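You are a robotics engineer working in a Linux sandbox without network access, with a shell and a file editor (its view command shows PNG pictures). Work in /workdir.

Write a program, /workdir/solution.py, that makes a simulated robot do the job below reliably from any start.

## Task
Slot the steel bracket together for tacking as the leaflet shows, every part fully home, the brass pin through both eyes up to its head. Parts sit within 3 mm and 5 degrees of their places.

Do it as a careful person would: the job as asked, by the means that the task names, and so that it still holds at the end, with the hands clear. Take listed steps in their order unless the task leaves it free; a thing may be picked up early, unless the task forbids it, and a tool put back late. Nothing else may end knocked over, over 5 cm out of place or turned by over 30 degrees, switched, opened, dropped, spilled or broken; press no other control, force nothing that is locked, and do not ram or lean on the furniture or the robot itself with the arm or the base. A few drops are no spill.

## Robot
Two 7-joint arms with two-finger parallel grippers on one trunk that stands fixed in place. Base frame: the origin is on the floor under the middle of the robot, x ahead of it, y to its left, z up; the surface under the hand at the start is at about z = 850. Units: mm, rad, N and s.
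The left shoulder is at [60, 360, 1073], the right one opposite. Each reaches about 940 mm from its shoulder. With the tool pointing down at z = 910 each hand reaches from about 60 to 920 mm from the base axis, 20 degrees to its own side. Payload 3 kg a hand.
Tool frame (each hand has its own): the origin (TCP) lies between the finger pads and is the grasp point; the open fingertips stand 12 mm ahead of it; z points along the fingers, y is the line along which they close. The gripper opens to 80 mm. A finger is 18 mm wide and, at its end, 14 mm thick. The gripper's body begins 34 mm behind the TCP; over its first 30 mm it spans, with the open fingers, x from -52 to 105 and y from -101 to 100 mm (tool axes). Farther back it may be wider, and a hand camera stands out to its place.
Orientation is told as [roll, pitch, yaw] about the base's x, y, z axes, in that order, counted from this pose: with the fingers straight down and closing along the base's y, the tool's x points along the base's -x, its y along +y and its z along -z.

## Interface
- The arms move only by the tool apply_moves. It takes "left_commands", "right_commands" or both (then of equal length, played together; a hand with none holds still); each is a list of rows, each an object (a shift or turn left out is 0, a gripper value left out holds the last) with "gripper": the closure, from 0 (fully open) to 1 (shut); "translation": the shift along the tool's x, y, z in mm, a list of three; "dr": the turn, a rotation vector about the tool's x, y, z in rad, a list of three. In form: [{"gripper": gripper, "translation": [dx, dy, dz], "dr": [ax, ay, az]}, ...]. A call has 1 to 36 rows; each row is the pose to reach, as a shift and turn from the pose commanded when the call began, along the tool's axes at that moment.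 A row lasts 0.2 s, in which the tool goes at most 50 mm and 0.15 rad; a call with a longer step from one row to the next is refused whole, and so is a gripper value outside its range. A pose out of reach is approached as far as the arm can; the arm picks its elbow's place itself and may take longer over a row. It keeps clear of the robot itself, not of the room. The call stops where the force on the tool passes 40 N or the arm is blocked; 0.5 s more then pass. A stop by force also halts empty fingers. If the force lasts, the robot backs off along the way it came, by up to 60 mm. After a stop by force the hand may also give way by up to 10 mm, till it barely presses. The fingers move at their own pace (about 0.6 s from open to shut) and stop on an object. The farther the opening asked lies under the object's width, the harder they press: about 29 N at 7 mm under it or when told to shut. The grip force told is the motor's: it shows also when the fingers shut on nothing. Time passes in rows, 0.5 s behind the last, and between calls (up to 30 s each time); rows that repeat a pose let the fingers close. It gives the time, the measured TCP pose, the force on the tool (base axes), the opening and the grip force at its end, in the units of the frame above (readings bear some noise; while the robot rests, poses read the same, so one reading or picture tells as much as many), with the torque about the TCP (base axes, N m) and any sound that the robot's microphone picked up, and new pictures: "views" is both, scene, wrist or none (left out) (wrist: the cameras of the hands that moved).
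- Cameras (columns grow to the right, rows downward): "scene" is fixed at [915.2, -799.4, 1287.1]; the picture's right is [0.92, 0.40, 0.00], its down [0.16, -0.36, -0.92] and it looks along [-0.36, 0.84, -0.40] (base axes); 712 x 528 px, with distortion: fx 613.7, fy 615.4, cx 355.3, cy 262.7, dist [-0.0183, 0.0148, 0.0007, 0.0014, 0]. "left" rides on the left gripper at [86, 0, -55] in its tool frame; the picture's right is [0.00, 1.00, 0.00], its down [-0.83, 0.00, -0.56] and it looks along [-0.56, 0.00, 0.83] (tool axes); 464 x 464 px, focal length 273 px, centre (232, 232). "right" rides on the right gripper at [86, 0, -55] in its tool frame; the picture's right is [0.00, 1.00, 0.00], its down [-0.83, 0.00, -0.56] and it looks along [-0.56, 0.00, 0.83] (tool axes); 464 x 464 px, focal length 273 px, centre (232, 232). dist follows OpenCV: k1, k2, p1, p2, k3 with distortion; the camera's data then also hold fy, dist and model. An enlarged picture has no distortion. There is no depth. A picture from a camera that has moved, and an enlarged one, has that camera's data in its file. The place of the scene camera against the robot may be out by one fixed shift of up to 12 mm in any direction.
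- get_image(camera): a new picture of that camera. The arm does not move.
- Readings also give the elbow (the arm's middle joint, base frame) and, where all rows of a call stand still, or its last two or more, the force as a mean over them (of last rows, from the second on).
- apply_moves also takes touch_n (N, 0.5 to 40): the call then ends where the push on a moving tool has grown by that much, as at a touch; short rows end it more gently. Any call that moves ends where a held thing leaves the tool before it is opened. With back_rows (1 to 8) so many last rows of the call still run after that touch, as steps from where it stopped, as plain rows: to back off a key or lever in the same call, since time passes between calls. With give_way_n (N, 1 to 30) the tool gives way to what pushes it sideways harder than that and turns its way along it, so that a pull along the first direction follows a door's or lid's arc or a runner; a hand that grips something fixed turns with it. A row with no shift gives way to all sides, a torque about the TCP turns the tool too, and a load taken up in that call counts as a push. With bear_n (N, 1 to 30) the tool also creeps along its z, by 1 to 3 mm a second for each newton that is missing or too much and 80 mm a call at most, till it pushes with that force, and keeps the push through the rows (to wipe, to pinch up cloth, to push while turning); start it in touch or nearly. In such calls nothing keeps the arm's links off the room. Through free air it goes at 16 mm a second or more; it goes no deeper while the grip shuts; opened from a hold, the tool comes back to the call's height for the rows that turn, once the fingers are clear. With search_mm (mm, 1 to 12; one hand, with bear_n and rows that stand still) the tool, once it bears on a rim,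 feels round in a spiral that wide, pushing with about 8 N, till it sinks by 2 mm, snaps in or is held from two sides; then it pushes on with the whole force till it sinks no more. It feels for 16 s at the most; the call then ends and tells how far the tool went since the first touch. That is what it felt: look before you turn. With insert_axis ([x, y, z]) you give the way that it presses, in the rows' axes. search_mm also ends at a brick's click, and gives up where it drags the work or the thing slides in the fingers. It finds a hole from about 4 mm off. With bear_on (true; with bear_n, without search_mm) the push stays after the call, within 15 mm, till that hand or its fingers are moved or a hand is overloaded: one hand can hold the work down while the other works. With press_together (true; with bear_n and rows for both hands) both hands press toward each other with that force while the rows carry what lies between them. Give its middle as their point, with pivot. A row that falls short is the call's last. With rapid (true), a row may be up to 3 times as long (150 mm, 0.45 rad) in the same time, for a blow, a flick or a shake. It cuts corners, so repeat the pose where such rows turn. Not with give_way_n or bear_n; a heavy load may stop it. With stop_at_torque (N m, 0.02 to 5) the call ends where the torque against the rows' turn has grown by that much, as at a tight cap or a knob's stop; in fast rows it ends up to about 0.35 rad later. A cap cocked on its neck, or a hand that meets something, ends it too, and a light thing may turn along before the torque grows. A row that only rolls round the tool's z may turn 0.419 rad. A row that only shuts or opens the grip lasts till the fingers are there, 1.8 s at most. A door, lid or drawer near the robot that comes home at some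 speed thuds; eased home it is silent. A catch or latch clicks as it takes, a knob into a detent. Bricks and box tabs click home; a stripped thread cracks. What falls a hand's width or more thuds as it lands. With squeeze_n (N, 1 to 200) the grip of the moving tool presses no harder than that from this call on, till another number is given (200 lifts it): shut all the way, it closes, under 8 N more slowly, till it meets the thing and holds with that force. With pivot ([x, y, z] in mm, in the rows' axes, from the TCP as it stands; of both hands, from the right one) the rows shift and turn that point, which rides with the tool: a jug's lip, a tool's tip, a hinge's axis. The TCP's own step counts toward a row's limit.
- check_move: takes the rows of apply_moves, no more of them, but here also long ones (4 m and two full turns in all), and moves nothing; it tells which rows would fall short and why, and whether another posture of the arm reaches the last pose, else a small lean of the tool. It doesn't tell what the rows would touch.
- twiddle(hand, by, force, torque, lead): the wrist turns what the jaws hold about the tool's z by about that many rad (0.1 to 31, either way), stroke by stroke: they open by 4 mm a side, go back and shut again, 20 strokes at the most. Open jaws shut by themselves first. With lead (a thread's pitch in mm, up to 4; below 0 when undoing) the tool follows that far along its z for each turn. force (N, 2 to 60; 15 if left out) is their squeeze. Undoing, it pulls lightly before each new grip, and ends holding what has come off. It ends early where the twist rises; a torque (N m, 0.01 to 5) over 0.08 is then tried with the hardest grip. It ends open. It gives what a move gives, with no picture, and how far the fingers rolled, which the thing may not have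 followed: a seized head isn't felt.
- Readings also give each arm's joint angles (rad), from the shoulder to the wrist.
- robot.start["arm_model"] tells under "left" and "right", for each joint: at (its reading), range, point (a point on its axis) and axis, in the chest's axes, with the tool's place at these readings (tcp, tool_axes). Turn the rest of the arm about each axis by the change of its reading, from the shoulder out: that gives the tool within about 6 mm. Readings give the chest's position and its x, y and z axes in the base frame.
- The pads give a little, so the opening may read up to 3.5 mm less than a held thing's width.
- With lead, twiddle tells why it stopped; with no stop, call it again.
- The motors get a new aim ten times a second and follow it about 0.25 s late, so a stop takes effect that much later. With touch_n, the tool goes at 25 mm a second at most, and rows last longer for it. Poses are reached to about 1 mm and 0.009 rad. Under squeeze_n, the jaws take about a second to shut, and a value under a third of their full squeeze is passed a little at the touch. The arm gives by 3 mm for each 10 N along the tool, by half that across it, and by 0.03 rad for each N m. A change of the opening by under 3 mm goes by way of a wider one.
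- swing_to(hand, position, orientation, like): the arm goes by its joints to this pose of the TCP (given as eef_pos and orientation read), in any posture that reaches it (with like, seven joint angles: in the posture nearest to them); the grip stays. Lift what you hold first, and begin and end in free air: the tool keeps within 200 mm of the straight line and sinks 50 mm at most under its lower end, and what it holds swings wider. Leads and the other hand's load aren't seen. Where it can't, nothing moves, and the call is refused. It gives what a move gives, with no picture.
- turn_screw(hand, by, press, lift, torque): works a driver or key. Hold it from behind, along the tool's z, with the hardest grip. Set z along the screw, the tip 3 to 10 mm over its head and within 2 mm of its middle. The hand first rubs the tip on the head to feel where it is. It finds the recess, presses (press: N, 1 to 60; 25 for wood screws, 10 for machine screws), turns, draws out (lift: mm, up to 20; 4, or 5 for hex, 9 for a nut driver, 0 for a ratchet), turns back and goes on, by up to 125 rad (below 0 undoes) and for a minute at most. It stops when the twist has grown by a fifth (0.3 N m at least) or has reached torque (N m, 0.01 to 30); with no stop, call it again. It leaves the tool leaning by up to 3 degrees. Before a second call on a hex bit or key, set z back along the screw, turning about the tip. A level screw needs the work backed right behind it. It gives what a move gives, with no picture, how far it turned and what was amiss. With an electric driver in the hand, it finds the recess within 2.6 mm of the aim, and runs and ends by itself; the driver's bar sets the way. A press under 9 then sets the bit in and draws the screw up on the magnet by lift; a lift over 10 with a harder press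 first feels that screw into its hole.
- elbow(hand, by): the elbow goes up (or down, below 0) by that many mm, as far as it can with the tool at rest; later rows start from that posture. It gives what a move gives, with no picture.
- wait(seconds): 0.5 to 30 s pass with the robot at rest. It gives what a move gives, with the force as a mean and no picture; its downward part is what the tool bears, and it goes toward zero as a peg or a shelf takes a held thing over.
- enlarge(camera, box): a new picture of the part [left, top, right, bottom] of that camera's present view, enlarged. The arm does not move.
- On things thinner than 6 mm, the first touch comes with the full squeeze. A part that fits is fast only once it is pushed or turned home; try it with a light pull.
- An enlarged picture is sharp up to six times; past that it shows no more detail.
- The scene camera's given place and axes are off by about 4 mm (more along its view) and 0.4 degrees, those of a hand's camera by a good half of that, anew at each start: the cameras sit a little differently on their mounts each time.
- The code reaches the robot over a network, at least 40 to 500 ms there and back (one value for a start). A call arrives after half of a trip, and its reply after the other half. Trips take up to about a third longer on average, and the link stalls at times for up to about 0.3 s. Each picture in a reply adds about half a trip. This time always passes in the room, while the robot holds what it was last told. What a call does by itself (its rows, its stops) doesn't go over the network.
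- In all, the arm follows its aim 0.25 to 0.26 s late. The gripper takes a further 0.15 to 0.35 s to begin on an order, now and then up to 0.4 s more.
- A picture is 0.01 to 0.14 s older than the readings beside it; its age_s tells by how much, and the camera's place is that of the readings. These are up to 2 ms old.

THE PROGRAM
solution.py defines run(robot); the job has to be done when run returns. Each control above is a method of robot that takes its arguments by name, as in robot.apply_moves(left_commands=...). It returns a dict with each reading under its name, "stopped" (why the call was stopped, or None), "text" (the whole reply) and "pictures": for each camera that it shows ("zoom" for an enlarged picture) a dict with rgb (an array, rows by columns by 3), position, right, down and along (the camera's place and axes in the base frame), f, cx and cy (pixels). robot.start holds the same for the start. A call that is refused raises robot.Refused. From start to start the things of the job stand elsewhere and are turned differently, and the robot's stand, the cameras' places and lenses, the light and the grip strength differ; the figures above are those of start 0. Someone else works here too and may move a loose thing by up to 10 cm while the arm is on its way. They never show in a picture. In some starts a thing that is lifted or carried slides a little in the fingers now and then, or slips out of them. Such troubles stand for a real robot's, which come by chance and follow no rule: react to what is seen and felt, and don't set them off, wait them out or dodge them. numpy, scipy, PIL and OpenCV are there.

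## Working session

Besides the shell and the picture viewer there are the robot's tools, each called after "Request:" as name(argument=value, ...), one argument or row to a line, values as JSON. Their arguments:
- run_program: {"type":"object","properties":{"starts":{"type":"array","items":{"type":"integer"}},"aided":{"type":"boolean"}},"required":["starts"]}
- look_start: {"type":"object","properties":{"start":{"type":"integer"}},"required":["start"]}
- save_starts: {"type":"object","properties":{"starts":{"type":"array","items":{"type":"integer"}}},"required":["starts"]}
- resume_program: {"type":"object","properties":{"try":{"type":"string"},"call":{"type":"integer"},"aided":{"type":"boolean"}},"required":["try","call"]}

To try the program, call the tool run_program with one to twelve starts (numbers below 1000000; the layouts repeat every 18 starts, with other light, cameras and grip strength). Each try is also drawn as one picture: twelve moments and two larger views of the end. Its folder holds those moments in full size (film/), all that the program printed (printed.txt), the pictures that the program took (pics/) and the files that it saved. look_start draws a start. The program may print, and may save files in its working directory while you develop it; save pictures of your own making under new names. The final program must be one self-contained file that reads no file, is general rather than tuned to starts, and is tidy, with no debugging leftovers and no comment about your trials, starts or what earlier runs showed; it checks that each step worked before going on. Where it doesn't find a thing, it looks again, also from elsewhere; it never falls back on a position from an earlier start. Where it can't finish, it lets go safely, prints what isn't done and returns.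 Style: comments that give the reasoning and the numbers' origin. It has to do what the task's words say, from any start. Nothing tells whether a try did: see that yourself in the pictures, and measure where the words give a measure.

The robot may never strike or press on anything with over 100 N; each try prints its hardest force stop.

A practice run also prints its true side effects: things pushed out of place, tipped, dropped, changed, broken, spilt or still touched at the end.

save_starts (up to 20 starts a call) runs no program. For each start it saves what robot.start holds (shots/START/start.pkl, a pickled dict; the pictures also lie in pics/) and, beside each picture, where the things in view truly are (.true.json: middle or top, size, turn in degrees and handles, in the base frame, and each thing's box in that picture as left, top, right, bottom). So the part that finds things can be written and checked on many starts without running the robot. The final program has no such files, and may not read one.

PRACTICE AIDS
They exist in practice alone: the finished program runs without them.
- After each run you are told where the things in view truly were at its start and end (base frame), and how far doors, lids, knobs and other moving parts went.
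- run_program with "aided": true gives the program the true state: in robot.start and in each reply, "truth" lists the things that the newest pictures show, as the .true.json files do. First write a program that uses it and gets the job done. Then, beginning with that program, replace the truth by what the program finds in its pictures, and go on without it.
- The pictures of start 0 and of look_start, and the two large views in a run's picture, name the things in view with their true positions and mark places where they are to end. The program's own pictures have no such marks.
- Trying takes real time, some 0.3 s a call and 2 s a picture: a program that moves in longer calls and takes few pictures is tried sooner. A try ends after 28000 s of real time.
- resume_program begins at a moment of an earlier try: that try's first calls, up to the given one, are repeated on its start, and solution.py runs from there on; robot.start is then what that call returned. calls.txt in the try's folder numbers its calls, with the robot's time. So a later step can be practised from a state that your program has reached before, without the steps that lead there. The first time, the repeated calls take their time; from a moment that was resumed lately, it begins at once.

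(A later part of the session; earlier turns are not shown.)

Request:
run_program(
  starts=[139,145,149,0,2,4,6,8,10,11,15,16],
  aided=true,
)

```text
start 139: the program ran to its end; ended at 1095 s after 270 calls; force stops 0; side effects: none; picture: runs/030_start139/film.png
truly, at the start (base frame, mm): slotted foot plate middle [865.0, -83.0, 854.0], turned -129.0 degrees; long web middle [502.0, -8.0, 894.0], turned -43.0 degrees; toe gusset middle [595.0, -94.0, 888.0], turned -43.0 degrees; eye lug middle [655.0, -27.0, 888.0], turned -43.0 degrees; bolt boss middle [694.0, -165.0, 861.0], turned 62.0 degrees; long web middle [533.0, 25.0, 894.0], turned -43.0 degrees; toe gusset middle [625.0, -61.0, 888.0], turned -43.0 degrees; eye lug middle [686.0, 6.0, 888.0], turned -43.0 degrees; bolt boss middle [881.0, 29.0, 869.0], turned 109.0 degrees; cross rib middle [563.0, 58.0, 887.0], turned -43.0 degrees; cross rib middle [594.0, 91.0, 887.0], turned -43.0 degrees; cross rib middle [624.0, 124.0, 887.0], turned -43.0 degrees; slotted deck middle [672.0, 175.0, 876.0], turned -43.0 degrees; brass lining pin middle [786.0, 127.0, 872.0], turned 47.0 degrees; plate rack board middle [634.0, 68.0, 862.0], turned -43.0 degrees; clamp screw middle [937.0, -336.0, 948.0], turned to -240.0 degrees (shut -1440.0, open 1440.0)
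truly, at the end (base frame, mm): slotted foot plate middle [865.0, -83.0, 854.0], turned -129.0 degrees; long web middle [502.0, -8.0, 894.0], turned -43.0 degrees; toe gusset middle [595.0, -94.0, 888.0], turned -43.0 degrees; eye lug middle [655.0, -27.0, 888.0], turned -43.0 degrees; bolt boss middle [589.0, -381.0, 861.0], turned 62.0 degrees; long web middle [533.0, 25.0, 894.0], turned -43.0 degrees; toe gusset middle [625.0, -61.0, 888.0], turned -43.0 degrees; eye lug middle [686.0, 6.0, 888.0], turned -43.0 degrees; bolt boss middle [777.0, -69.0, 860.0], turned 155.0 degrees; cross rib middle [563.0, 58.0, 887.0], turned -43.0 degrees; cross rib middle [594.0, 91.0, 887.0], turned -43.0 degrees; cross rib middle [623.0, 125.0, 887.0], turned -43.0 degrees; slotted deck middle [672.0, 175.0, 876.0], turned -43.0 degrees; brass lining pin middle [786.0, 127.0, 872.0], turned 47.0 degrees
truly, parts that move: clamp screw turns from -1440 (shut) to 1440 (open) degrees: -240 at the start, -240 to -240 on the way, -240 at the end; clamp pad slides from -7 (shut) to 7 (open) mm: -1.2 at the start, -1.2 to -1.2 on the way, -1.2 at the end; clamp arm slides from -20 (shut) to 60 (open) mm: 0.5 at the start, 0.5 to 0.5 on the way, 0.5 at the end
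Stopped: there is no way to move a boss aside. Not done: web, web, rib, rib, rib, gusset, gusset, boss, boss, deck, lug, lug, pin.
['[21] DROPPED boss [513.3 -28.2 982.8] [-134.4 -20.4 -0.005] ', '[52] survey: a boss is not to be seen', '[58] SETBACK there is no way to move a boss aside', '[62] SETBACK there is no way to move a boss aside', '[66] SETBACK there is no way to move a boss aside', '[70] SETBACK there is no way to move a boss aside', '[74] SETBACK there is no way to move a boss aside'] setbacks 15
real 2149 cpu 492

start 145: the program ran to its end; ended at 1339 s after 486 calls; force stops 0; side effects: none; picture: runs/030_start145/film.png
truly, at the start (base frame, mm): slotted foot plate middle [752.0, -189.0, 854.0], turned -141.0 degrees; long web middle [470.0, -39.0, 894.0], turned -45.0 degrees; toe gusset middle [559.0, -128.0, 888.0], turned -45.0 degrees; eye lug middle [622.0, -64.0, 888.0], turned -45.0 degrees; bolt boss middle [696.0, -93.0, 861.0], turned 76.0 degrees; long web middle [502.0, -7.0, 894.0], turned -45.0 degrees; toe gusset middle [591.0, -96.0, 888.0], turned -45.0 degrees; eye lug middle [654.0, -32.0, 888.0], turned -45.0 degrees; bolt boss middle [793.0, -64.0, 861.0], turned 19.0 degrees; cross rib middle [534.0, 25.0, 887.0], turned -45.0 degrees; cross rib middle [566.0, 57.0, 887.0], turned -45.0 degrees; cross rib middle [597.0, 89.0, 887.0], turned -45.0 degrees; slotted deck middle [647.0, 138.0, 876.0], turned -45.0 degrees; brass lining pin middle [759.0, 85.0, 872.0], turned 45.0 degrees; plate rack board middle [605.0, 32.0, 862.0], turned -45.0 degrees; clamp screw middle [902.0, -371.0, 948.0], turned to -240.0 degrees (shut -1440.0, open 1440.0)
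truly, at the end (base frame, mm): slotted foot plate middle [465.0, -241.0, 854.0], turned -141.0 degrees; long web middle [454.0, -227.0, 883.0], turned 39.0 degrees; toe gusset middle [517.0, -199.0, 876.0], turned 39.0 degrees; eye lug middle [624.0, -62.0, 888.0], turned -45.0 degrees; bolt boss middle [431.0, -323.0, 861.0], turned 55.0 degrees; long web middle [477.0, -255.0, 883.0], turned 39.0 degrees; toe gusset middle [413.0, -283.0, 876.0], turned -141.0 degrees; eye lug middle [546.0, -182.0, 869.0], turned -63.0 degrees; bolt boss middle [499.0, -159.0, 861.0], turned 27.0 degrees; cross rib middle [465.0, -241.0, 883.0], turned -51.0 degrees; cross rib middle [431.0, -268.0, 883.0], turned -51.0 degrees; cross rib middle [499.0, -213.0, 883.0], turned -51.0 degrees; slotted deck middle [465.0, -241.0, 912.0], turned -141.0 degrees; brass lining pin middle [759.0, 86.0, 872.0], turned 45.0 degrees
truly, parts that move: clamp screw turns from -1440 (shut) to 1440 (open) degrees: -240 at the start, -240 to -240 on the way, -240 at the end; clamp pad slides from -7 (shut) to 7 (open) mm: -1.2 at the start, -1.2 to -1.2 on the way, -1.2 at the end; clamp arm slides from -20 (shut) to 60 (open) mm: 0.5 at the start, 0.5 to 0.5 on the way, 0.5 at the end
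Stopped: a lug is not to be seen. Not done: lug, lug, pin.
['[62] INJECT gusset carry 0.91', '[62] DROPPED gusset [524.7 -184.7 967.4] [0.000 0.000 0.000]', '[106] INJECT lug carry 0.98', '[108] SETBACK the right arm did not get there (stopped in ro', '[108] DROPPED lug [613.6 -81.3 984.5] [86.9 100.3 -0.002] st', '[142] survey: a lug is not to be seen', '[173] survey: a lug is not to be seen'] setbacks 3
real 2761 cpu 278

start 149: the program ran to its end; ended at 1083 s after 449 calls; force stops 0; side effects: none; picture: runs/030_start149/film.png
truly, at the start (base frame, mm): slotted foot plate middle [773.0, -119.0, 854.0], turned 123.0 degrees; long web middle [482.0, 13.0, 894.0], turned -45.0 degrees; toe gusset middle [570.0, -76.0, 888.0], turned -45.0 degrees; eye lug middle [634.0, -12.0, 888.0], turned -45.0 degrees; bolt boss middle [713.0, -63.0, 869.0], turned 6.0 degrees; long web middle [513.0, 45.0, 894.0], turned -45.0 degrees; toe gusset middle [602.0, -45.0, 888.0], turned -45.0 degrees; eye lug middle [665.0, 20.0, 888.0], turned -45.0 degrees; bolt boss middle [851.0, 28.0, 861.0], turned 146.0 degrees; cross rib middle [545.0, 76.0, 887.0], turned -45.0 degrees; cross rib middle [577.0, 108.0, 887.0], turned -45.0 degrees; cross rib middle [609.0, 140.0, 887.0], turned -45.0 degrees; slotted deck middle [659.0, 189.0, 876.0], turned -45.0 degrees; brass lining pin middle [771.0, 137.0, 872.0], turned 45.0 degrees; plate rack board middle [616.0, 83.0, 862.0], turned -45.0 degrees; clamp screw middle [902.0, -300.0, 948.0], turned to -240.0 degrees (shut -1440.0, open 1440.0)
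truly, at the end (base frame, mm): slotted foot plate middle [469.0, -181.0, 854.0], turned 122.0 degrees; long web middle [453.0, -191.0, 883.0], turned -58.0 degrees; toe gusset middle [504.0, -238.0, 876.0], turned -58.0 degrees; eye lug middle [459.0, -168.0, 934.0], turned 32.0 degrees; bolt boss middle [392.0, -137.0, 861.0], turned -66.0 degrees; long web middle [484.0, -172.0, 883.0], turned -58.0 degrees; toe gusset middle [433.0, -124.0, 876.0], turned 122.0 degrees; eye lug middle [476.0, -195.0, 934.0], turned 32.0 degrees; bolt boss middle [546.0, -226.0, 861.0], turned -72.0 degrees; cross rib middle [468.0, -181.0, 883.0], turned 32.0 degrees; cross rib middle [492.0, -219.0, 883.0], turned 32.0 degrees; cross rib middle [445.0, -144.0, 883.0], turned 32.0 degrees; slotted deck middle [468.0, -181.0, 912.0], turned -58.0 degrees; brass lining pin middle [471.0, -186.0, 940.0], turned 32.0 degrees
truly, parts that move: clamp screw turns from -1440 (shut) to 1440 (open) degrees: -240 at the start, -240 to -240 on the way, -240 at the end; clamp pad slides from -7 (shut) to 7 (open) mm: -1.2 at the start, -1.2 to -1.2 on the way, -1.2 at the end; clamp arm slides from -20 (shut) to 60 (open) mm: 0.5 at the start, 0.5 to 0.5 on the way, 0.5 at the end
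The bracket is together, ready for tacking.
['[22] INJECT web carry 0.72', '[22] DROPPED web [465.1 -138.0 993.6] [0.000 0.000 0.000] No', '[44] DROPPED rib [486.0 -55.9 972.9] [-32.0 -70.4 -0.002] st', '[66] INJECT rib carry 0.82', '[66] DROPPED rib [477.5 -92.5 974.4] [0.000 0.000 0.000] Non', '[121] INJECT lug carry 0.88', '[121] DROPPED lug [460.9 -169.1 979.5] [-0.000 -0.000 0.000]'] setbacks 5
real 2454 cpu 129

start 0: the program ran to its end; ended at 1199 s after 425 calls; force stops 0; side effects: none; picture: runs/030_start0/film.png
truly, at the start (base frame, mm): slotted foot plate middle [643.0, -218.0, 854.0], turned 9.0 degrees; long web middle [436.0, 16.0, 894.0], turned -45.0 degrees; toe gusset middle [524.0, -74.0, 888.0], turned -45.0 degrees; eye lug middle [588.0, -10.0, 888.0], turned -45.0 degrees; bolt boss middle [662.0, -201.0, 869.0], turned -106.0 degrees; long web middle [468.0, 48.0, 894.0], turned -45.0 degrees; toe gusset middle [556.0, -42.0, 888.0], turned -45.0 degrees; eye lug middle [620.0, 22.0, 888.0], turned -45.0 degrees; bolt boss middle [588.0, -161.0, 869.0], turned -64.0 degrees; cross rib middle [500.0, 79.0, 887.0], turned -45.0 degrees; cross rib middle [532.0, 111.0, 887.0], turned -45.0 degrees; cross rib middle [564.0, 142.0, 887.0], turned -45.0 degrees; slotted deck middle [614.0, 191.0, 876.0], turned -45.0 degrees; brass lining pin middle [726.0, 138.0, 872.0], turned 45.0 degrees; clamp screw middle [866.0, -336.0, 948.0], turned to -240.0 degrees (shut -1440.0, open 1440.0); clamp pad middle [863.0, -339.0, 904.0], slid to -1.2 (shut -7.0, open 7.0)
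truly, at the end (base frame, mm): slotted foot plate middle [481.0, -216.0, 854.0], turned -15.0 degrees; long web middle [486.0, -198.0, 883.0], turned -15.0 degrees; toe gusset middle [546.0, -234.0, 876.0], turned -15.0 degrees; eye lug middle [466.0, -212.0, 934.0], turned -105.0 degrees; bolt boss middle [567.0, -196.0, 861.0], turned -108.0 degrees; long web middle [476.0, -233.0, 883.0], turned -15.0 degrees; toe gusset middle [416.0, -198.0, 876.0], turned 165.0 degrees; eye lug middle [496.0, -220.0, 934.0], turned -105.0 degrees; bolt boss middle [395.0, -236.0, 861.0], turned -21.0 degrees; cross rib middle [523.0, -227.0, 883.0], turned -105.0 degrees; cross rib middle [439.0, -204.0, 883.0], turned -105.0 degrees; cross rib middle [481.0, -216.0, 883.0], turned -105.0 degrees; slotted deck middle [481.0, -216.0, 912.0], turned -15.0 degrees; brass lining pin middle [475.0, -215.0, 940.0], turned -104.0 degrees
truly, parts that move: clamp screw turns from -1440 (shut) to 1440 (open) degrees: -240 at the start, -240 to -240 on the way, -240 at the end; clamp pad slides from -7 (shut) to 7 (open) mm: -1.2 at the start, -1.2 to -1.2 on the way, -1.2 at the end; clamp arm slides from -20 (shut) to 60 (open) mm: 0.5 at the start, 0.5 to 0.5 on the way, 0.5 at the end
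The bracket is together, ready for tacking.
['[15] INJECT boss carry 0.39', '[15] DROPPED boss [593.5 -142.0 967.6] [0.000 0.000 0.000] N', '[47] INJECT web carry 0.32', '[47] DROPPED web [450.0 -54.3 981.9] [0.000 0.000 0.000] Non', '[62] INJECT rib rack -2.7', '[62] DROPPED rib [502.6 78.7 973.8] [0.000 0.000 0.000] None'] setbacks 3
real 2366 cpu 129

start 2: the program ran to its end; ended at 1344 s after 516 calls; force stops 0; side effects: none; picture: runs/030_start2/film.png
truly, at the start (base frame, mm): slotted foot plate middle [727.0, -230.0, 854.0], turned 89.0 degrees; long web middle [505.0, -4.0, 894.0], turned -45.0 degrees; toe gusset middle [594.0, -93.0, 888.0], turned -45.0 degrees; eye lug middle [657.0, -28.0, 888.0], turned -45.0 degrees; bolt boss middle [687.0, -106.0, 861.0], turned 23.0 degrees; long web middle [537.0, 28.0, 894.0], turned -45.0 degrees; toe gusset middle [626.0, -61.0, 888.0], turned -45.0 degrees; eye lug middle [689.0, 3.0, 888.0], turned -45.0 degrees; bolt boss middle [732.0, -182.0, 869.0], turned -35.0 degrees; cross rib middle [569.0, 60.0, 887.0], turned -45.0 degrees; cross rib middle [601.0, 92.0, 887.0], turned -45.0 degrees; cross rib middle [633.0, 124.0, 887.0], turned -45.0 degrees; slotted deck middle [682.0, 173.0, 876.0], turned -45.0 degrees; brass lining pin middle [794.0, 120.0, 872.0], turned 45.0 degrees; plate rack board middle [640.0, 67.0, 862.0], turned -45.0 degrees
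truly, at the end (base frame, mm): slotted foot plate middle [490.0, -213.0, 854.0], turned 141.0 degrees; long web middle [479.0, -227.0, 883.0], turned -38.0 degrees; eye lug middle [478.0, -203.0, 934.0], turned -129.0 degrees; bolt boss middle [403.0, -197.0, 861.0], turned 21.0 degrees; long web middle [501.0, -199.0, 883.0], turned -38.0 degrees; toe gusset middle [542.0, -255.0, 876.0], turned -39.0 degrees; eye lug middle [503.0, -223.0, 934.0], turned -129.0 degrees; bolt boss middle [577.0, -229.0, 861.0], turned -27.0 degrees; cross rib middle [455.0, -186.0, 883.0], turned -129.0 degrees; cross rib middle [524.0, -240.0, 883.0], turned -129.0 degrees; cross rib middle [490.0, -213.0, 883.0], turned -129.0 degrees; slotted deck middle [490.0, -213.0, 912.0], turned -39.0 degrees; brass lining pin middle [618.0, 110.0, 871.0], turned -106.0 degrees
truly, parts that move: clamp screw turns from -1440 (shut) to 1440 (open) degrees: -240 at the start, -240 to -240 on the way, -240 at the end; clamp pad slides from -7 (shut) to 7 (open) mm: -1.2 at the start, -1.2 to -1.2 on the way, -1.2 at the end
Stopped: no hand gets at the pin. Not done: pin.
['[65] INJECT gusset carry 0.92', '[65] DROPPED gusset [551.3 -246.9 965.8] [0.000 0.000 0.000]', '[85] INJECT gusset rack -5.5', '[85] DROPPED gusset [634.1 -61.5 965.9] [0.000 0.000 0.000] ', '[138] INJECT pin carry 0.51', '[138] DROPPED pin [662.1 74.4 997.4] [0.000 0.000 0.000] Non', '[145] SETBACK no hand gets at the pin'] setbacks 17
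real 2706 cpu 282

start 4: the program ran to its end; ended at 1330 s after 488 calls; force stops 0; side effects: none; picture: runs/030_start4/film.png
truly, at the start (base frame, mm): slotted foot plate middle [775.0, -192.0, 854.0], turned 59.0 degrees; long web middle [541.0, 32.0, 894.0], turned -45.0 degrees; toe gusset middle [630.0, -57.0, 888.0], turned -45.0 degrees; eye lug middle [693.0, 7.0, 888.0], turned -45.0 degrees; bolt boss middle [850.0, -4.0, 861.0], turned 153.0 degrees; long web middle [573.0, 64.0, 894.0], turned -45.0 degrees; toe gusset middle [662.0, -25.0, 888.0], turned -45.0 degrees; eye lug middle [725.0, 39.0, 888.0], turned -45.0 degrees; bolt boss middle [684.0, -114.0, 861.0], turned 102.0 degrees; cross rib middle [605.0, 96.0, 887.0], turned -45.0 degrees; cross rib middle [636.0, 127.0, 887.0], turned -45.0 degrees; cross rib middle [668.0, 159.0, 887.0], turned -45.0 degrees; slotted deck middle [718.0, 209.0, 876.0], turned -45.0 degrees; brass lining pin middle [830.0, 156.0, 872.0], turned 45.0 degrees; plate rack board middle [675.0, 103.0, 862.0], turned -45.0 degrees; clamp screw middle [972.0, -300.0, 948.0], turned to -240.0 degrees (shut -1440.0, open 1440.0)
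truly, at the end (base frame, mm): slotted foot plate middle [532.0, -197.0, 854.0], turned 46.0 degrees; long web middle [519.0, -185.0, 883.0], turned -133.0 degrees; toe gusset middle [578.0, -148.0, 876.0], turned 47.0 degrees; eye lug middle [543.0, -186.0, 934.0], turned -43.0 degrees; bolt boss middle [555.0, -112.0, 861.0], turned 75.0 degrees; long web middle [545.0, -210.0, 883.0], turned -133.0 degrees; toe gusset middle [486.0, -246.0, 876.0], turned -134.0 degrees; eye lug middle [521.0, -209.0, 934.0], turned -43.0 degrees; bolt boss middle [509.0, -283.0, 861.0], turned 103.0 degrees; cross rib middle [532.0, -197.0, 883.0], turned -43.0 degrees; cross rib middle [562.0, -165.0, 883.0], turned -43.0 degrees; cross rib middle [502.0, -229.0, 883.0], turned -43.0 degrees; slotted deck middle [532.0, -197.0, 912.0], turned -133.0 degrees; brass lining pin middle [536.0, -193.0, 940.0], turned -44.0 degrees
truly, parts that move: clamp screw turns from -1440 (shut) to 1440 (open) degrees: -240 at the start, -240 to -240 on the way, -240 at the end; clamp pad slides from -7 (shut) to 7 (open) mm: -1.2 at the start, -1.2 to -1.2 on the way, -1.2 at the end; clamp arm slides from -20 (shut) to 60 (open) mm: 0.6 at the start, 0.6 to 0.6 on the way, 0.6 at the end
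The bracket is together, ready for tacking.
['[26] INJECT web carry 0.64', '[26] DROPPED web [554.8 -110.8 982.8] [0.000 0.000 0.000] No', '[75] INJECT gusset rack -3.7', '[75] DROPPED gusset [637.0 -57.3 964.7] [0.000 0.000 0.000] ', '[112] DROPPED boss [850.8 -3.6 957.3] [0.000 0.000 0.000] st', '[140] INJECT lug carry 0.51', '[140] DROPPED lug [617.1 -89.9 981.4] [0.000 0.000 0.000] No'] setbacks 4
real 2787 cpu 182

start 6: the program ran to its end; ended at 1550 s after 478 calls; force stops 0; side effects: none; picture: runs/030_start6/film.png
truly, at the start (base frame, mm): slotted foot plate middle [792.0, -188.0, 854.0], turned -38.0 degrees; long web middle [505.0, 14.0, 894.0], turned -47.0 degrees; toe gusset middle [591.0, -78.0, 888.0], turned -47.0 degrees; eye lug middle [656.0, -16.0, 888.0], turned -47.0 degrees; bolt boss middle [768.0, -195.0, 869.0], turned 67.0 degrees; long web middle [538.0, 45.0, 894.0], turned -47.0 degrees; toe gusset middle [624.0, -47.0, 888.0], turned -47.0 degrees; eye lug middle [689.0, 15.0, 888.0], turned -47.0 degrees; bolt boss middle [728.0, -76.0, 861.0], turned 59.0 degrees; cross rib middle [571.0, 76.0, 887.0], turned -47.0 degrees; cross rib middle [604.0, 106.0, 887.0], turned -47.0 degrees; cross rib middle [637.0, 137.0, 887.0], turned -47.0 degrees; slotted deck middle [688.0, 185.0, 876.0], turned -47.0 degrees; brass lining pin middle [798.0, 129.0, 872.0], turned 43.0 degrees; plate rack board middle [642.0, 80.0, 862.0], turned -47.0 degrees
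truly, at the end (base frame, mm): slotted foot plate middle [478.0, -186.0, 854.0], turned -37.0 degrees; long web middle [489.0, -171.0, 883.0], turned -37.0 degrees; toe gusset middle [591.0, -78.0, 888.0], turned -47.0 degrees; eye lug middle [656.0, -16.0, 888.0], turned -47.0 degrees; bolt boss middle [589.0, -390.0, 861.0], turned 78.0 degrees; long web middle [467.0, -200.0, 883.0], turned -37.0 degrees; toe gusset middle [624.0, -47.0, 888.0], turned -47.0 degrees; eye lug middle [689.0, 15.0, 888.0], turned -47.0 degrees; bolt boss middle [428.0, -2.0, 861.0], turned 55.0 degrees; cross rib middle [478.0, -186.0, 883.0], turned -127.0 degrees; cross rib middle [489.0, -43.0, 861.0], turned 67.0 degrees; cross rib middle [637.0, 137.0, 887.0], turned -47.0 degrees; slotted deck middle [688.0, 185.0, 876.0], turned -47.0 degrees; brass lining pin middle [798.0, 128.0, 872.0], turned 43.0 degrees
truly, parts that move: clamp screw turns from -1440 (shut) to 1440 (open) degrees: -240 at the start, -240 to -240 on the way, -240 at the end; clamp pad slides from -7 (shut) to 7 (open) mm: -1.2 at the start, -1.2 to -1.2 on the way, -1.2 at the end; clamp arm slides from -20 (shut) to 60 (open) mm: 0.5 at the start, 0.5 to 0.5 on the way, 0.5 at the end
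Stopped: a rib is not to be seen. Not done: rib, rib, gusset, gusset, boss, boss, deck, lug, lug, pin.
['[16] DROPPED boss [770.2 -195.2 966.8] [0.000 0.000 0.000] s', '[24] INJECT boss carry 0.38', '[24] DROPPED boss [696.5 -265.3 969.5] [0.000 0.000 0.000] N', '[48] DROPPED web [470.0 -198.4 925.5] [0.000 0.000 -25.7] st', '[68] INJECT web carry 0.77', '[68] DROPPED web [493.0 -128.7 981.5] [0.000 0.000 0.000] No', '[93] INJECT rib carry 0.96'] setbacks 5
real 2891 cpu 428

start 8: the program ran to its end; ended at 1543 s after 569 calls; force stops 0; side effects: none; picture: runs/030_start8/film.png
truly, at the start (base frame, mm): slotted foot plate middle [607.0, -323.0, 854.0], turned -124.0 degrees; long web middle [400.0, -110.0, 894.0], turned -45.0 degrees; toe gusset middle [489.0, -199.0, 888.0], turned -45.0 degrees; eye lug middle [552.0, -134.0, 888.0], turned -45.0 degrees; bolt boss middle [587.0, -254.0, 869.0], turned 47.0 degrees; long web middle [431.0, -78.0, 894.0], turned -45.0 degrees; toe gusset middle [520.0, -167.0, 888.0], turned -45.0 degrees; eye lug middle [583.0, -102.0, 888.0], turned -45.0 degrees; bolt boss middle [680.0, -133.0, 861.0], turned -130.0 degrees; cross rib middle [463.0, -46.0, 887.0], turned -45.0 degrees; cross rib middle [495.0, -14.0, 887.0], turned -45.0 degrees; cross rib middle [527.0, 18.0, 887.0], turned -45.0 degrees; slotted deck middle [576.0, 67.0, 876.0], turned -45.0 degrees; brass lining pin middle [688.0, 15.0, 872.0], turned 45.0 degrees; plate rack board middle [534.0, -39.0, 862.0], turned -45.0 degrees; clamp screw middle [831.0, -442.0, 948.0], turned to -240.0 degrees (shut -1440.0, open 1440.0)
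truly, at the end (base frame, mm): slotted foot plate middle [605.0, -322.0, 854.0], turned -124.0 degrees; long web middle [591.0, -313.0, 883.0], turned -125.0 degrees; toe gusset middle [567.0, -378.0, 876.0], turned -124.0 degrees; eye lug middle [598.0, -250.0, 878.0], turned -132.0 degrees; bolt boss middle [615.0, -234.0, 861.0], turned 25.0 degrees; long web middle [620.0, -333.0, 883.0], turned -124.0 degrees; toe gusset middle [644.0, -267.0, 876.0], turned 56.0 degrees; eye lug middle [614.0, -310.0, 934.0], turned -35.0 degrees; bolt boss middle [596.0, -411.0, 861.0], turned -136.0 degrees; cross rib middle [631.0, -286.0, 883.0], turned -34.0 degrees; cross rib middle [606.0, -323.0, 883.0], turned -34.0 degrees; cross rib middle [581.0, -359.0, 883.0], turned -34.0 degrees; slotted deck middle [605.0, -323.0, 912.0], turned -125.0 degrees; brass lining pin middle [688.0, 15.0, 872.0], turned 38.0 degrees
truly, parts that move: clamp screw turns from -1440 (shut) to 1440 (open) degrees: -240 at the start, -240 to -240 on the way, -240 at the end; clamp pad slides from -7 (shut) to 7 (open) mm: -1.2 at the start, -1.2 to -1.2 on the way, -1.2 at the end; clamp arm slides from -20 (shut) to 60 (open) mm: 0.5 at the start, 0.5 to 0.5 on the way, 0.5 at the end
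Stopped: a lug is not to be seen. Not done: lug, pin.
['[44] INJECT rib carry 0.44', '[44] DROPPED rib [535.6 -150.7 974.3] [0.000 0.000 0.000] No', '[65] INJECT gusset carry 0.91', '[65] DROPPED gusset [555.9 -369.6 965.5] [0.000 0.000 0.000]', '[135] INJECT lug carry 0.48', '[135] DROPPED lug [572.4 -231.4 1023.2] [0.000 0.000 0.000] ', '[169] survey: a lug is not to be seen'] setbacks 3
real 2949 cpu 325

start 10: the program ran to its end; ended at 977 s after 407 calls; force stops 0; side effects: none; picture: runs/030_start10/film.png
truly, at the start (base frame, mm): slotted foot plate middle [804.0, -104.0, 854.0], turned 138.0 degrees; long web middle [422.0, -81.0, 894.0], turned -43.0 degrees; toe gusset middle [515.0, -166.0, 888.0], turned -43.0 degrees; eye lug middle [575.0, -100.0, 888.0], turned -43.0 degrees; bolt boss middle [775.0, -35.0, 869.0], turned 157.0 degrees; long web middle [453.0, -48.0, 894.0], turned -43.0 degrees; toe gusset middle [545.0, -133.0, 888.0], turned -43.0 degrees; eye lug middle [606.0, -67.0, 888.0], turned -43.0 degrees; bolt boss middle [658.0, 175.0, 861.0], turned -148.0 degrees; cross rib middle [483.0, -15.0, 887.0], turned -43.0 degrees; cross rib middle [514.0, 18.0, 887.0], turned -43.0 degrees; cross rib middle [545.0, 51.0, 887.0], turned -43.0 degrees; slotted deck middle [592.0, 103.0, 876.0], turned -43.0 degrees; brass lining pin middle [706.0, 54.0, 872.0], turned 47.0 degrees; plate rack board middle [554.0, -5.0, 862.0], turned -43.0 degrees; clamp screw middle [866.0, -406.0, 948.0], turned to -240.0 degrees (shut -1440.0, open 1440.0)
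truly, at the end (base frame, mm): slotted foot plate middle [703.0, -215.0, 854.0], turned 137.0 degrees; long web middle [691.0, -229.0, 883.0], turned -43.0 degrees; toe gusset middle [655.0, -170.0, 876.0], turned 137.0 degrees; eye lug middle [715.0, -227.0, 934.0], turned -133.0 degrees; bolt boss middle [618.0, -193.0, 861.0], turned 159.0 degrees; long web middle [716.0, -202.0, 883.0], turned -43.0 degrees; toe gusset middle [752.0, -261.0, 876.0], turned -43.0 degrees; eye lug middle [692.0, -205.0, 934.0], turned 47.0 degrees; bolt boss middle [789.0, -238.0, 861.0], turned -40.0 degrees; cross rib middle [736.0, -245.0, 883.0], turned -133.0 degrees; cross rib middle [671.0, -186.0, 883.0], turned -133.0 degrees; cross rib middle [704.0, -216.0, 883.0], turned -133.0 degrees; slotted deck middle [704.0, -216.0, 912.0], turned -43.0 degrees; brass lining pin middle [707.0, -220.0, 940.0], turned -139.0 degrees
truly, parts that move: clamp screw turns from -1440 (shut) to 1440 (open) degrees: -240 at the start, -240 to -240 on the way, -240 at the end; clamp pad slides from -7 (shut) to 7 (open) mm: -1.2 at the start, -1.2 to -1.2 on the way, -1.2 at the end; clamp arm slides from -20 (shut) to 60 (open) mm: 0.5 at the start, 0.5 to 0.5 on the way, 0.5 at the end
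The bracket is together, ready for tacking.
['[13] INJECT boss carry 0.81', '[13] DROPPED boss [624.2 -267.6 968.4] [0.000 0.000 0.000] N', '[89] INJECT deck carry 0.53', '[89] DROPPED deck [661.9 -76.8 946.6] [0.000 0.000 0.000] No', '[104] INJECT lug carry 0.40', '[104] DROPPED lug [622.2 -141.6 979.2] [0.000 0.000 0.000] N'] setbacks 3
real 2110 cpu 111

start 11: the program ran to its end; ended at 1101 s after 409 calls; force stops 0; side effects: none; picture: runs/030_start11/film.png
truly, at the start (base frame, mm): slotted foot plate middle [846.0, -83.0, 854.0], turned 79.0 degrees; long web middle [541.0, 32.0, 894.0], turned -45.0 degrees; toe gusset middle [630.0, -57.0, 888.0], turned -45.0 degrees; eye lug middle [693.0, 7.0, 888.0], turned -45.0 degrees; bolt boss middle [827.0, -217.0, 861.0], turned 169.0 degrees; long web middle [573.0, 64.0, 894.0], turned -45.0 degrees; toe gusset middle [662.0, -25.0, 888.0], turned -45.0 degrees; eye lug middle [725.0, 39.0, 888.0], turned -45.0 degrees; bolt boss middle [849.0, -100.0, 869.0], turned -148.0 degrees; cross rib middle [605.0, 96.0, 887.0], turned -45.0 degrees; cross rib middle [636.0, 127.0, 887.0], turned -45.0 degrees; cross rib middle [668.0, 159.0, 887.0], turned -45.0 degrees; slotted deck middle [718.0, 209.0, 876.0], turned -45.0 degrees; brass lining pin middle [830.0, 156.0, 872.0], turned 45.0 degrees; plate rack board middle [675.0, 103.0, 862.0], turned -45.0 degrees
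truly, at the end (base frame, mm): slotted foot plate middle [533.0, -189.0, 854.0], turned 50.0 degrees; long web middle [519.0, -177.0, 883.0], turned -131.0 degrees; toe gusset middle [516.0, -202.0, 917.0], turned -103.0 degrees; eye lug middle [693.0, 7.0, 888.0], turned -45.0 degrees; bolt boss middle [489.0, -49.0, 861.0], turned -132.0 degrees; long web middle [546.0, -201.0, 883.0], turned -131.0 degrees; toe gusset middle [662.0, -25.0, 888.0], turned -45.0 degrees; eye lug middle [725.0, 39.0, 888.0], turned -45.0 degrees; bolt boss middle [439.0, -10.0, 861.0], turned -179.0 degrees; cross rib middle [561.0, -156.0, 883.0], turned -40.0 degrees; cross rib middle [533.0, -189.0, 883.0], turned -41.0 degrees; cross rib middle [504.0, -222.0, 883.0], turned -41.0 degrees; slotted deck middle [718.0, 209.0, 876.0], turned -45.0 degrees; brass lining pin middle [830.0, 156.0, 872.0], turned 45.0 degrees
truly, parts that move: clamp screw turns from -1440 (shut) to 1440 (open) degrees: -240 at the start, -240 to -240 on the way, -240 at the end; clamp pad slides from -7 (shut) to 7 (open) mm: -1.2 at the start, -1.2 to -1.2 on the way, -1.2 at the end; clamp arm slides from -20 (shut) to 60 (open) mm: 0.5 at the start, 0.5 to 0.5 on the way, 0.5 at the end
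Stopped: no hand gets at a fallen gusset. Not done: gusset, gusset, boss, boss, deck, lug, lug, pin.
['[18] INJECT boss rack 5.6', '[18] DROPPED boss [832.3 -215.3 968.6] [0.000 0.000 0.000] N', '[59] INJECT rib carry 0.68', '[59] DROPPED rib [555.4 -99.0 973.5] [0.000 0.000 0.000] Non', '[96] INJECT gusset carry 0.77', '[96] DROPPED gusset [520.2 -204.4 966.1] [0.000 0.000 0.000]', '[103] SETBACK no hand gets at a fallen gusset'] setbacks 17
real 2173 cpu 217

start 15: the program ran to its end; ended at 992 s after 419 calls; force stops 0; side effects: none; picture: runs/030_start15/film.png
truly, at the start (base frame, mm): slotted foot plate middle [817.0, -142.0, 854.0], turned -36.0 degrees; long web middle [400.0, -39.0, 894.0], turned -45.0 degrees; toe gusset middle [489.0, -128.0, 888.0], turned -45.0 degrees; eye lug middle [552.0, -64.0, 888.0], turned -45.0 degrees; bolt boss middle [585.0, -221.0, 861.0], turned -132.0 degrees; long web middle [431.0, -7.0, 894.0], turned -45.0 degrees; toe gusset middle [520.0, -96.0, 888.0], turned -45.0 degrees; eye lug middle [583.0, -32.0, 888.0], turned -45.0 degrees; bolt boss middle [759.0, 11.0, 861.0], turned -80.0 degrees; cross rib middle [463.0, 25.0, 887.0], turned -45.0 degrees; cross rib middle [495.0, 57.0, 887.0], turned -45.0 degrees; cross rib middle [527.0, 88.0, 887.0], turned -45.0 degrees; slotted deck middle [576.0, 138.0, 876.0], turned -45.0 degrees; brass lining pin middle [688.0, 85.0, 872.0], turned 45.0 degrees; plate rack board middle [534.0, 32.0, 862.0], turned -45.0 degrees; clamp screw middle [831.0, -371.0, 948.0], turned to -240.0 degrees (shut -1440.0, open 1440.0)
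truly, at the end (base frame, mm): slotted foot plate middle [630.0, -235.0, 854.0], turned 11.0 degrees; long web middle [633.0, -253.0, 883.0], turned 11.0 degrees; toe gusset middle [695.0, -222.0, 876.0], turned 11.0 degrees; eye lug middle [614.0, -239.0, 934.0], turned -79.0 degrees; bolt boss middle [562.0, -292.0, 861.0], turned -134.0 degrees; long web middle [626.0, -218.0, 883.0], turned 11.0 degrees; toe gusset middle [564.0, -249.0, 876.0], turned -169.0 degrees; eye lug middle [645.0, -232.0, 934.0], turned -78.0 degrees; bolt boss middle [697.0, -179.0, 861.0], turned 114.0 degrees; cross rib middle [673.0, -227.0, 883.0], turned -79.0 degrees; cross rib middle [630.0, -236.0, 883.0], turned -79.0 degrees; cross rib middle [586.0, -244.0, 883.0], turned -79.0 degrees; slotted deck middle [630.0, -235.0, 912.0], turned 11.0 degrees; brass lining pin middle [636.0, -234.0, 940.0], turned 102.0 degrees
truly, parts that move: clamp screw turns from -1440 (shut) to 1440 (open) degrees: -240 at the start, -240 to -240 on the way, -240 at the end; clamp pad slides from -7 (shut) to 7 (open) mm: -1.2 at the start, -1.2 to -1.2 on the way, -1.2 at the end; clamp arm slides from -20 (shut) to 60 (open) mm: 0.5 at the start, 0.5 to 0.6 on the way, 0.6 at the end
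The bracket is together, ready for tacking.
['[48] INJECT rib carry 0.24', '[48] DROPPED rib [528.5 -11.8 973.2] [0.000 0.000 0.000] Non', '[77] INJECT gusset carry 0.39', '[77] DROPPED gusset [538.7 -159.2 964.7] [0.000 0.000 0.000]', '[136] INJECT pin carry 0.48', '[136] DROPPED pin [611.1 85.9 997.9] [0.000 0.000 0.000] Non'] setbacks 3
real 2183 cpu 103

start 16: the program ran to its end; ended at 1059 s after 423 calls; force stops 0; side effects: none; picture: runs/030_start16/film.png
truly, at the start (base frame, mm): slotted foot plate middle [721.0, -233.0, 854.0], turned -94.0 degrees; long web middle [435.0, -74.0, 894.0], turned -45.0 degrees; toe gusset middle [524.0, -163.0, 888.0], turned -45.0 degrees; eye lug middle [587.0, -99.0, 888.0], turned -45.0 degrees; bolt boss middle [370.0, -88.0, 862.0], turned -45.0 degrees; long web middle [467.0, -42.0, 894.0], turned -45.0 degrees; toe gusset middle [556.0, -132.0, 888.0], turned -45.0 degrees; eye lug middle [619.0, -67.0, 888.0], turned -45.0 degrees; bolt boss middle [698.0, -176.0, 869.0], turned 111.0 degrees; cross rib middle [499.0, -11.0, 887.0], turned -45.0 degrees; cross rib middle [530.0, 21.0, 887.0], turned -45.0 degrees; cross rib middle [562.0, 53.0, 887.0], turned -45.0 degrees; slotted deck middle [612.0, 103.0, 876.0], turned -45.0 degrees; brass lining pin middle [724.0, 50.0, 872.0], turned 45.0 degrees; plate rack board middle [569.0, -4.0, 862.0], turned -45.0 degrees; bracket leaflet middle [905.0, 85.0, 983.0], turned -45.0 degrees
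truly, at the end (base frame, mm): slotted foot plate middle [681.0, -246.0, 854.0], turned -128.0 degrees; long web middle [666.0, -234.0, 883.0], turned -128.0 degrees; toe gusset middle [639.0, -299.0, 876.0], turned -128.0 degrees; eye lug middle [670.0, -258.0, 934.0], turned -38.0 degrees; bolt boss middle [696.0, -159.0, 861.0], turned -11.0 degrees; long web middle [695.0, -257.0, 883.0], turned -128.0 degrees; toe gusset middle [722.0, -193.0, 876.0], turned 52.0 degrees; eye lug middle [690.0, -233.0, 934.0], turned 141.0 degrees; bolt boss middle [666.0, -333.0, 861.0], turned 86.0 degrees; cross rib middle [708.0, -211.0, 883.0], turned -38.0 degrees; cross rib middle [653.0, -280.0, 883.0], turned -38.0 degrees; cross rib middle [680.0, -245.0, 883.0], turned -38.0 degrees; slotted deck middle [680.0, -246.0, 912.0], turned -128.0 degrees; brass lining pin middle [684.0, -241.0, 940.0], turned 141.0 degrees
truly, parts that move: clamp screw turns from -1440 (shut) to 1440 (open) degrees: -240 at the start, -240 to -240 on the way, -240 at the end; clamp pad slides from -7 (shut) to 7 (open) mm: -1.2 at the start, -1.2 to -1.2 on the way, -1.2 at the end; clamp arm slides from -20 (shut) to 60 (open) mm: 0.5 at the start, 0.5 to 0.6 on the way, 0.6 at the end
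The bracket is together, ready for tacking.
['[18] INJECT web carry 0.92', '[18] DROPPED web [647.4 -219.6 994.8] [0.000 0.000 0.000] No', '[112] INJECT lug carry 0.92', '[112] DROPPED lug [684.2 -219.1 1022.0] [0.000 0.000 0.000] ', '[144] INJECT pin carry 0.84', '[144] DROPPED pin [586.7 53.9 999.9] [0.000 0.000 0.000] Non'] setbacks 3
real 2424 cpu 159
```

```bash
cd /workdir/runs; grep -c ok /tmp/tb_all.txt; grep -v ok /tmp/tb_all.txt; for s in 145 6 8; do echo == $s; n=$(grep -n "DROPPED" 030_start$s/notes.txt | tail -1 | cut -d: -f1); tail -n +$((n-3)) 030_start$s/notes.txt | grep -v "sight\|rack\|plate" | head -24 | cut -c1-130; done
```

```text
119
40 web z21 t12 i FAIL cpu 120s
== 145
[108] SETBACK the right arm did not get there (stopped in row 5 (right hand): the force on the tool changed by as much as was aske
[108] STOP right [613.6 -81.3 984.5] stopped in row 9 (right hand): the held thing left the tool; the commanded pose is now the me
[108] DROPPED lug [613.6 -81.3 984.5] [86.9 100.3 -0.002] stopped in row 9 (right hand): the held thing left the tool; the command
[108] SETBACK the lug is not where it was
[115] examined lug 3 [519.2 -169.3 858.1] [0.043 0.016 1.0] 0.31
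[115]   or fallen [530.4 -136.3 863.7] [0.5 -0.5 0.7] 0.33
[115]    TRUTH False err [-23.4 4.0 6.8] h19 t131 mine t0
[118] stray [540.0 -8.0] 3 lug [507.4 7.0 880.9] [0.7 -0.6 0.4] 0.34
[121] stray [546.0 -184.0] 3 lug [535.4 -160.9 864.8] [0.6 -0.8 0.025] 0.49
[124] stray [632.0 -54.0] 3 lug [628.0 -24.6 882.7] [0.7 -0.7 0.036] 0.30
[127] stray [460.0 -110.0] 3 lug [498.1 -118.8 869.4] [-0.7 0.7 0.052] 0.28
[130] stray [562.0 -114.0] 3 lug [509.3 -97.0 880.2] [0.7 -0.7 0.008] 0.34
[133] stray [476.0 -180.0] 3 lug [520.9 -144.2 897.8] [-0.3 0.2 -0.9] 0.28
[136] stray [632.0 -130.0] 3 lug [654.0 -109.6 871.1] [0.7 0.7 -0.016] 0.27
[139] stray [522.0 -254.0] 3 lug [539.3 -251.0 890.4] [-0.8 -0.6 -0.009] 0.31
[142] stray [616.0 -200.0] 3 lug [639.8 -158.3 871.4] [-0.7 -0.7 -0.045] 0.19
[142] survey: a lug is not to be seen
[149] stray [510.0 -44.0] 3 lug [478.7 -14.7 881.0] [0.7 -0.7 0.009] 0.32
[152] stray [558.0 -228.0] 3 lug [593.3 -193.9 890.5] [-0.4 0.4 -0.9] 0.26
[155] stray [476.0 -292.0] 3 lug [490.5 -317.5 866.3] [0.5 0.7 0.4] 0.23
[158] stray [392.0 -178.0] 3 lug [382.2 -210.7 859.1] [-0.3 0.5 0.8] 0.27
[161] stray [530.0 -114.0] 3 lug [546.5 -148.0 864.3] [-0.7 0.7 -0.051] 0.30
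[164] stray [452.0 -222.0] 3 lug [438.9 -204.5 903.0] [-0.4 0.3 -0.9] 0.33
[167] stray [580.0 -44.0] 3 lug [529.6 -15.4 877.3] [0.6 -0.5 0.6] 0.29
== 6
[93] gripped rib 6.00 [0.8 -0.2 -0.8 -0.005 -0.001 0.002] [-0.2 -0.1 -0.1]
[93] INJECT rib carry 0.96
[93] DROPPED rib [452.1 -146.6 974.4] [0.000 0.000 0.000] None
[93] SETBACK the rib is not where it was
[100] examined rib 3 [440.9 -151.0 862.7] [-0.053 0.039 1.0] 0.27
[100]   or fallen [395.5 -130.9 857.2] [0.4 -0.3 0.9] 0.28
[100]    TRUTH False err [-44.8 -116.2 22.0] h11 t87 mine t0
[103] stray [492.0 -42.0] 3 rib [466.5 -34.3 873.8] [0.9 -0.4 -0.2] 0.34
[106] stray [460.0 12.0] 3 rib [474.1 37.0 898.1] [0.7 -0.7 -0.028] 0.34
[109] stray [614.0 -64.0] 3 rib [660.0 -89.3 898.1] [-0.2 0.2 -0.9] 0.27
[112] stray [364.0 -144.0] 3 rib [388.0 -125.0 851.5] [-0.4 0.3 0.8] 0.26
[115] stray [444.0 -158.0] 3 rib [399.8 -205.1 856.4] [0.3 0.4 0.9] 0.43
[118] stray [502.0 -112.0] 3 rib [522.3 -100.9 902.0] [0.8 -0.6 -0.018] 0.31
[121] stray [432.0 -88.0] 3 rib [445.4 -53.6 873.2] [-0.5 0.2 0.8] 0.29
[124] stray [444.0 -228.0] 3 rib [436.5 -259.2 867.7] [-1.0 0.2 0.2] 0.25
[127] stray [514.0 -182.0] 3 rib [509.0 -170.5 908.2] [-0.3 -0.4 0.8] 0.32
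[127] survey: a rib is not to be seen
[134] stray [542.0 -98.0] 3 rib [564.3 -88.9 853.0] [-0.7 -0.7 0.3] 0.34
[137] stray [496.0 50.0] 3 rib [526.4 55.4 907.9] [-0.4 -0.4 -0.8] 0.30
[137] stray out of reach [358.0 -200.0]
[140] stray [422.0 -2.0] 3 rib [384.3 33.6 848.8] [-0.1 0.1 1.0] 0.38
[143] stray [562.0 -28.0] 3 rib [521.2 -4.1 864.4] [0.023 -0.018 1.0] 0.35
[146] stray [362.0 -74.0] 3 rib [377.7 -27.0 894.3] [-0.7 -0.7 0.089] 0.28
[149] stray [514.0 -252.0] 3 rib [564.1 -240.0 858.8] [-0.4 0.3 0.8] 0.27
== 8
[135] gripped lug 6.20 [0.5 0.095 0.2 -0.001 -0.002 0.000] [-0.040 -0.2 0.3]
[135] INJECT lug carry 0.48
[135] DROPPED lug [572.4 -231.4 1023.2] [0.000 0.000 0.000] None
[135] SETBACK the lug is not where it was
[142] examined lug 3 [577.5 -234.8 868.4] [-0.054 -0.024 1.0] 0.20
[142]   or fallen [565.0 -180.9 877.9] [-0.7 -0.6 -0.4] 0.27
[142]    TRUTH False err [-25.2 18.3 -2.2] h28 t90 mine t0
[145] stray [610.0 -230.0] 3 lug [590.0 -212.0 892.2] [-0.2 0.070 -1.0] 0.22
[148] stray [622.0 -62.0] 3 lug [649.3 -91.0 882.3] [0.7 0.7 0.3] 0.34
[151] stray [554.0 -314.0] 3 lug [537.6 -310.9 864.0] [0.2 0.3 0.9] 0.39
[154] stray [574.0 -242.0] 3 lug [605.0 -257.1 877.7] [-0.8 0.6 -0.001] 0.37
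[157] stray [554.0 -172.0] 3 lug [546.9 -170.6 885.9] [-0.7 0.7 0.016] 0.30
[160] stray [624.0 -160.0] 3 lug [600.0 -158.7 868.3] [0.6 0.8 0.020] 0.23
[163] stray [504.0 -242.0] 3 lug [481.5 -229.5 855.4] [-0.2 -0.2 1.0] 0.33
[166] stray [484.0 -172.0] 3 lug [516.8 -197.9 882.9] [-0.7 0.7 -0.030] 0.29
[169] stray [552.0 -102.0] 3 lug [551.6 -104.6 880.4] [0.7 -0.7 0.006] 0.26
[169] survey: a lug is not to be seen
[176] stray [468.0 -80.0] 3 lug [428.0 -86.7 897.5] [0.6 -0.5 -0.7] 0.35
[179] stray [438.0 -116.0] 3 lug [414.3 -77.6 876.2] [0.5 -0.5 0.7] 0.36
[182] stray [580.0 -278.0] 3 lug [550.3 -275.7 866.5] [-0.6 -0.8 0.017] 0.37
[185] stray [666.0 -178.0] 3 lug [651.8 -220.9 856.3] [0.4 0.4 0.9] 0.25
[188] stray [650.0 -300.0] 3 lug [639.3 -357.8 890.3] [0.6 0.8 -0.1] 0.43
[191] stray [484.0 -312.0] 3 lug [504.1 -298.0 863.3] [0.4 0.6 0.7] 0.19
[194] stray [680.0 -248.0] 3 lug [675.7 -243.0 864.4] [0.2 0.4 0.9] 0.33
```

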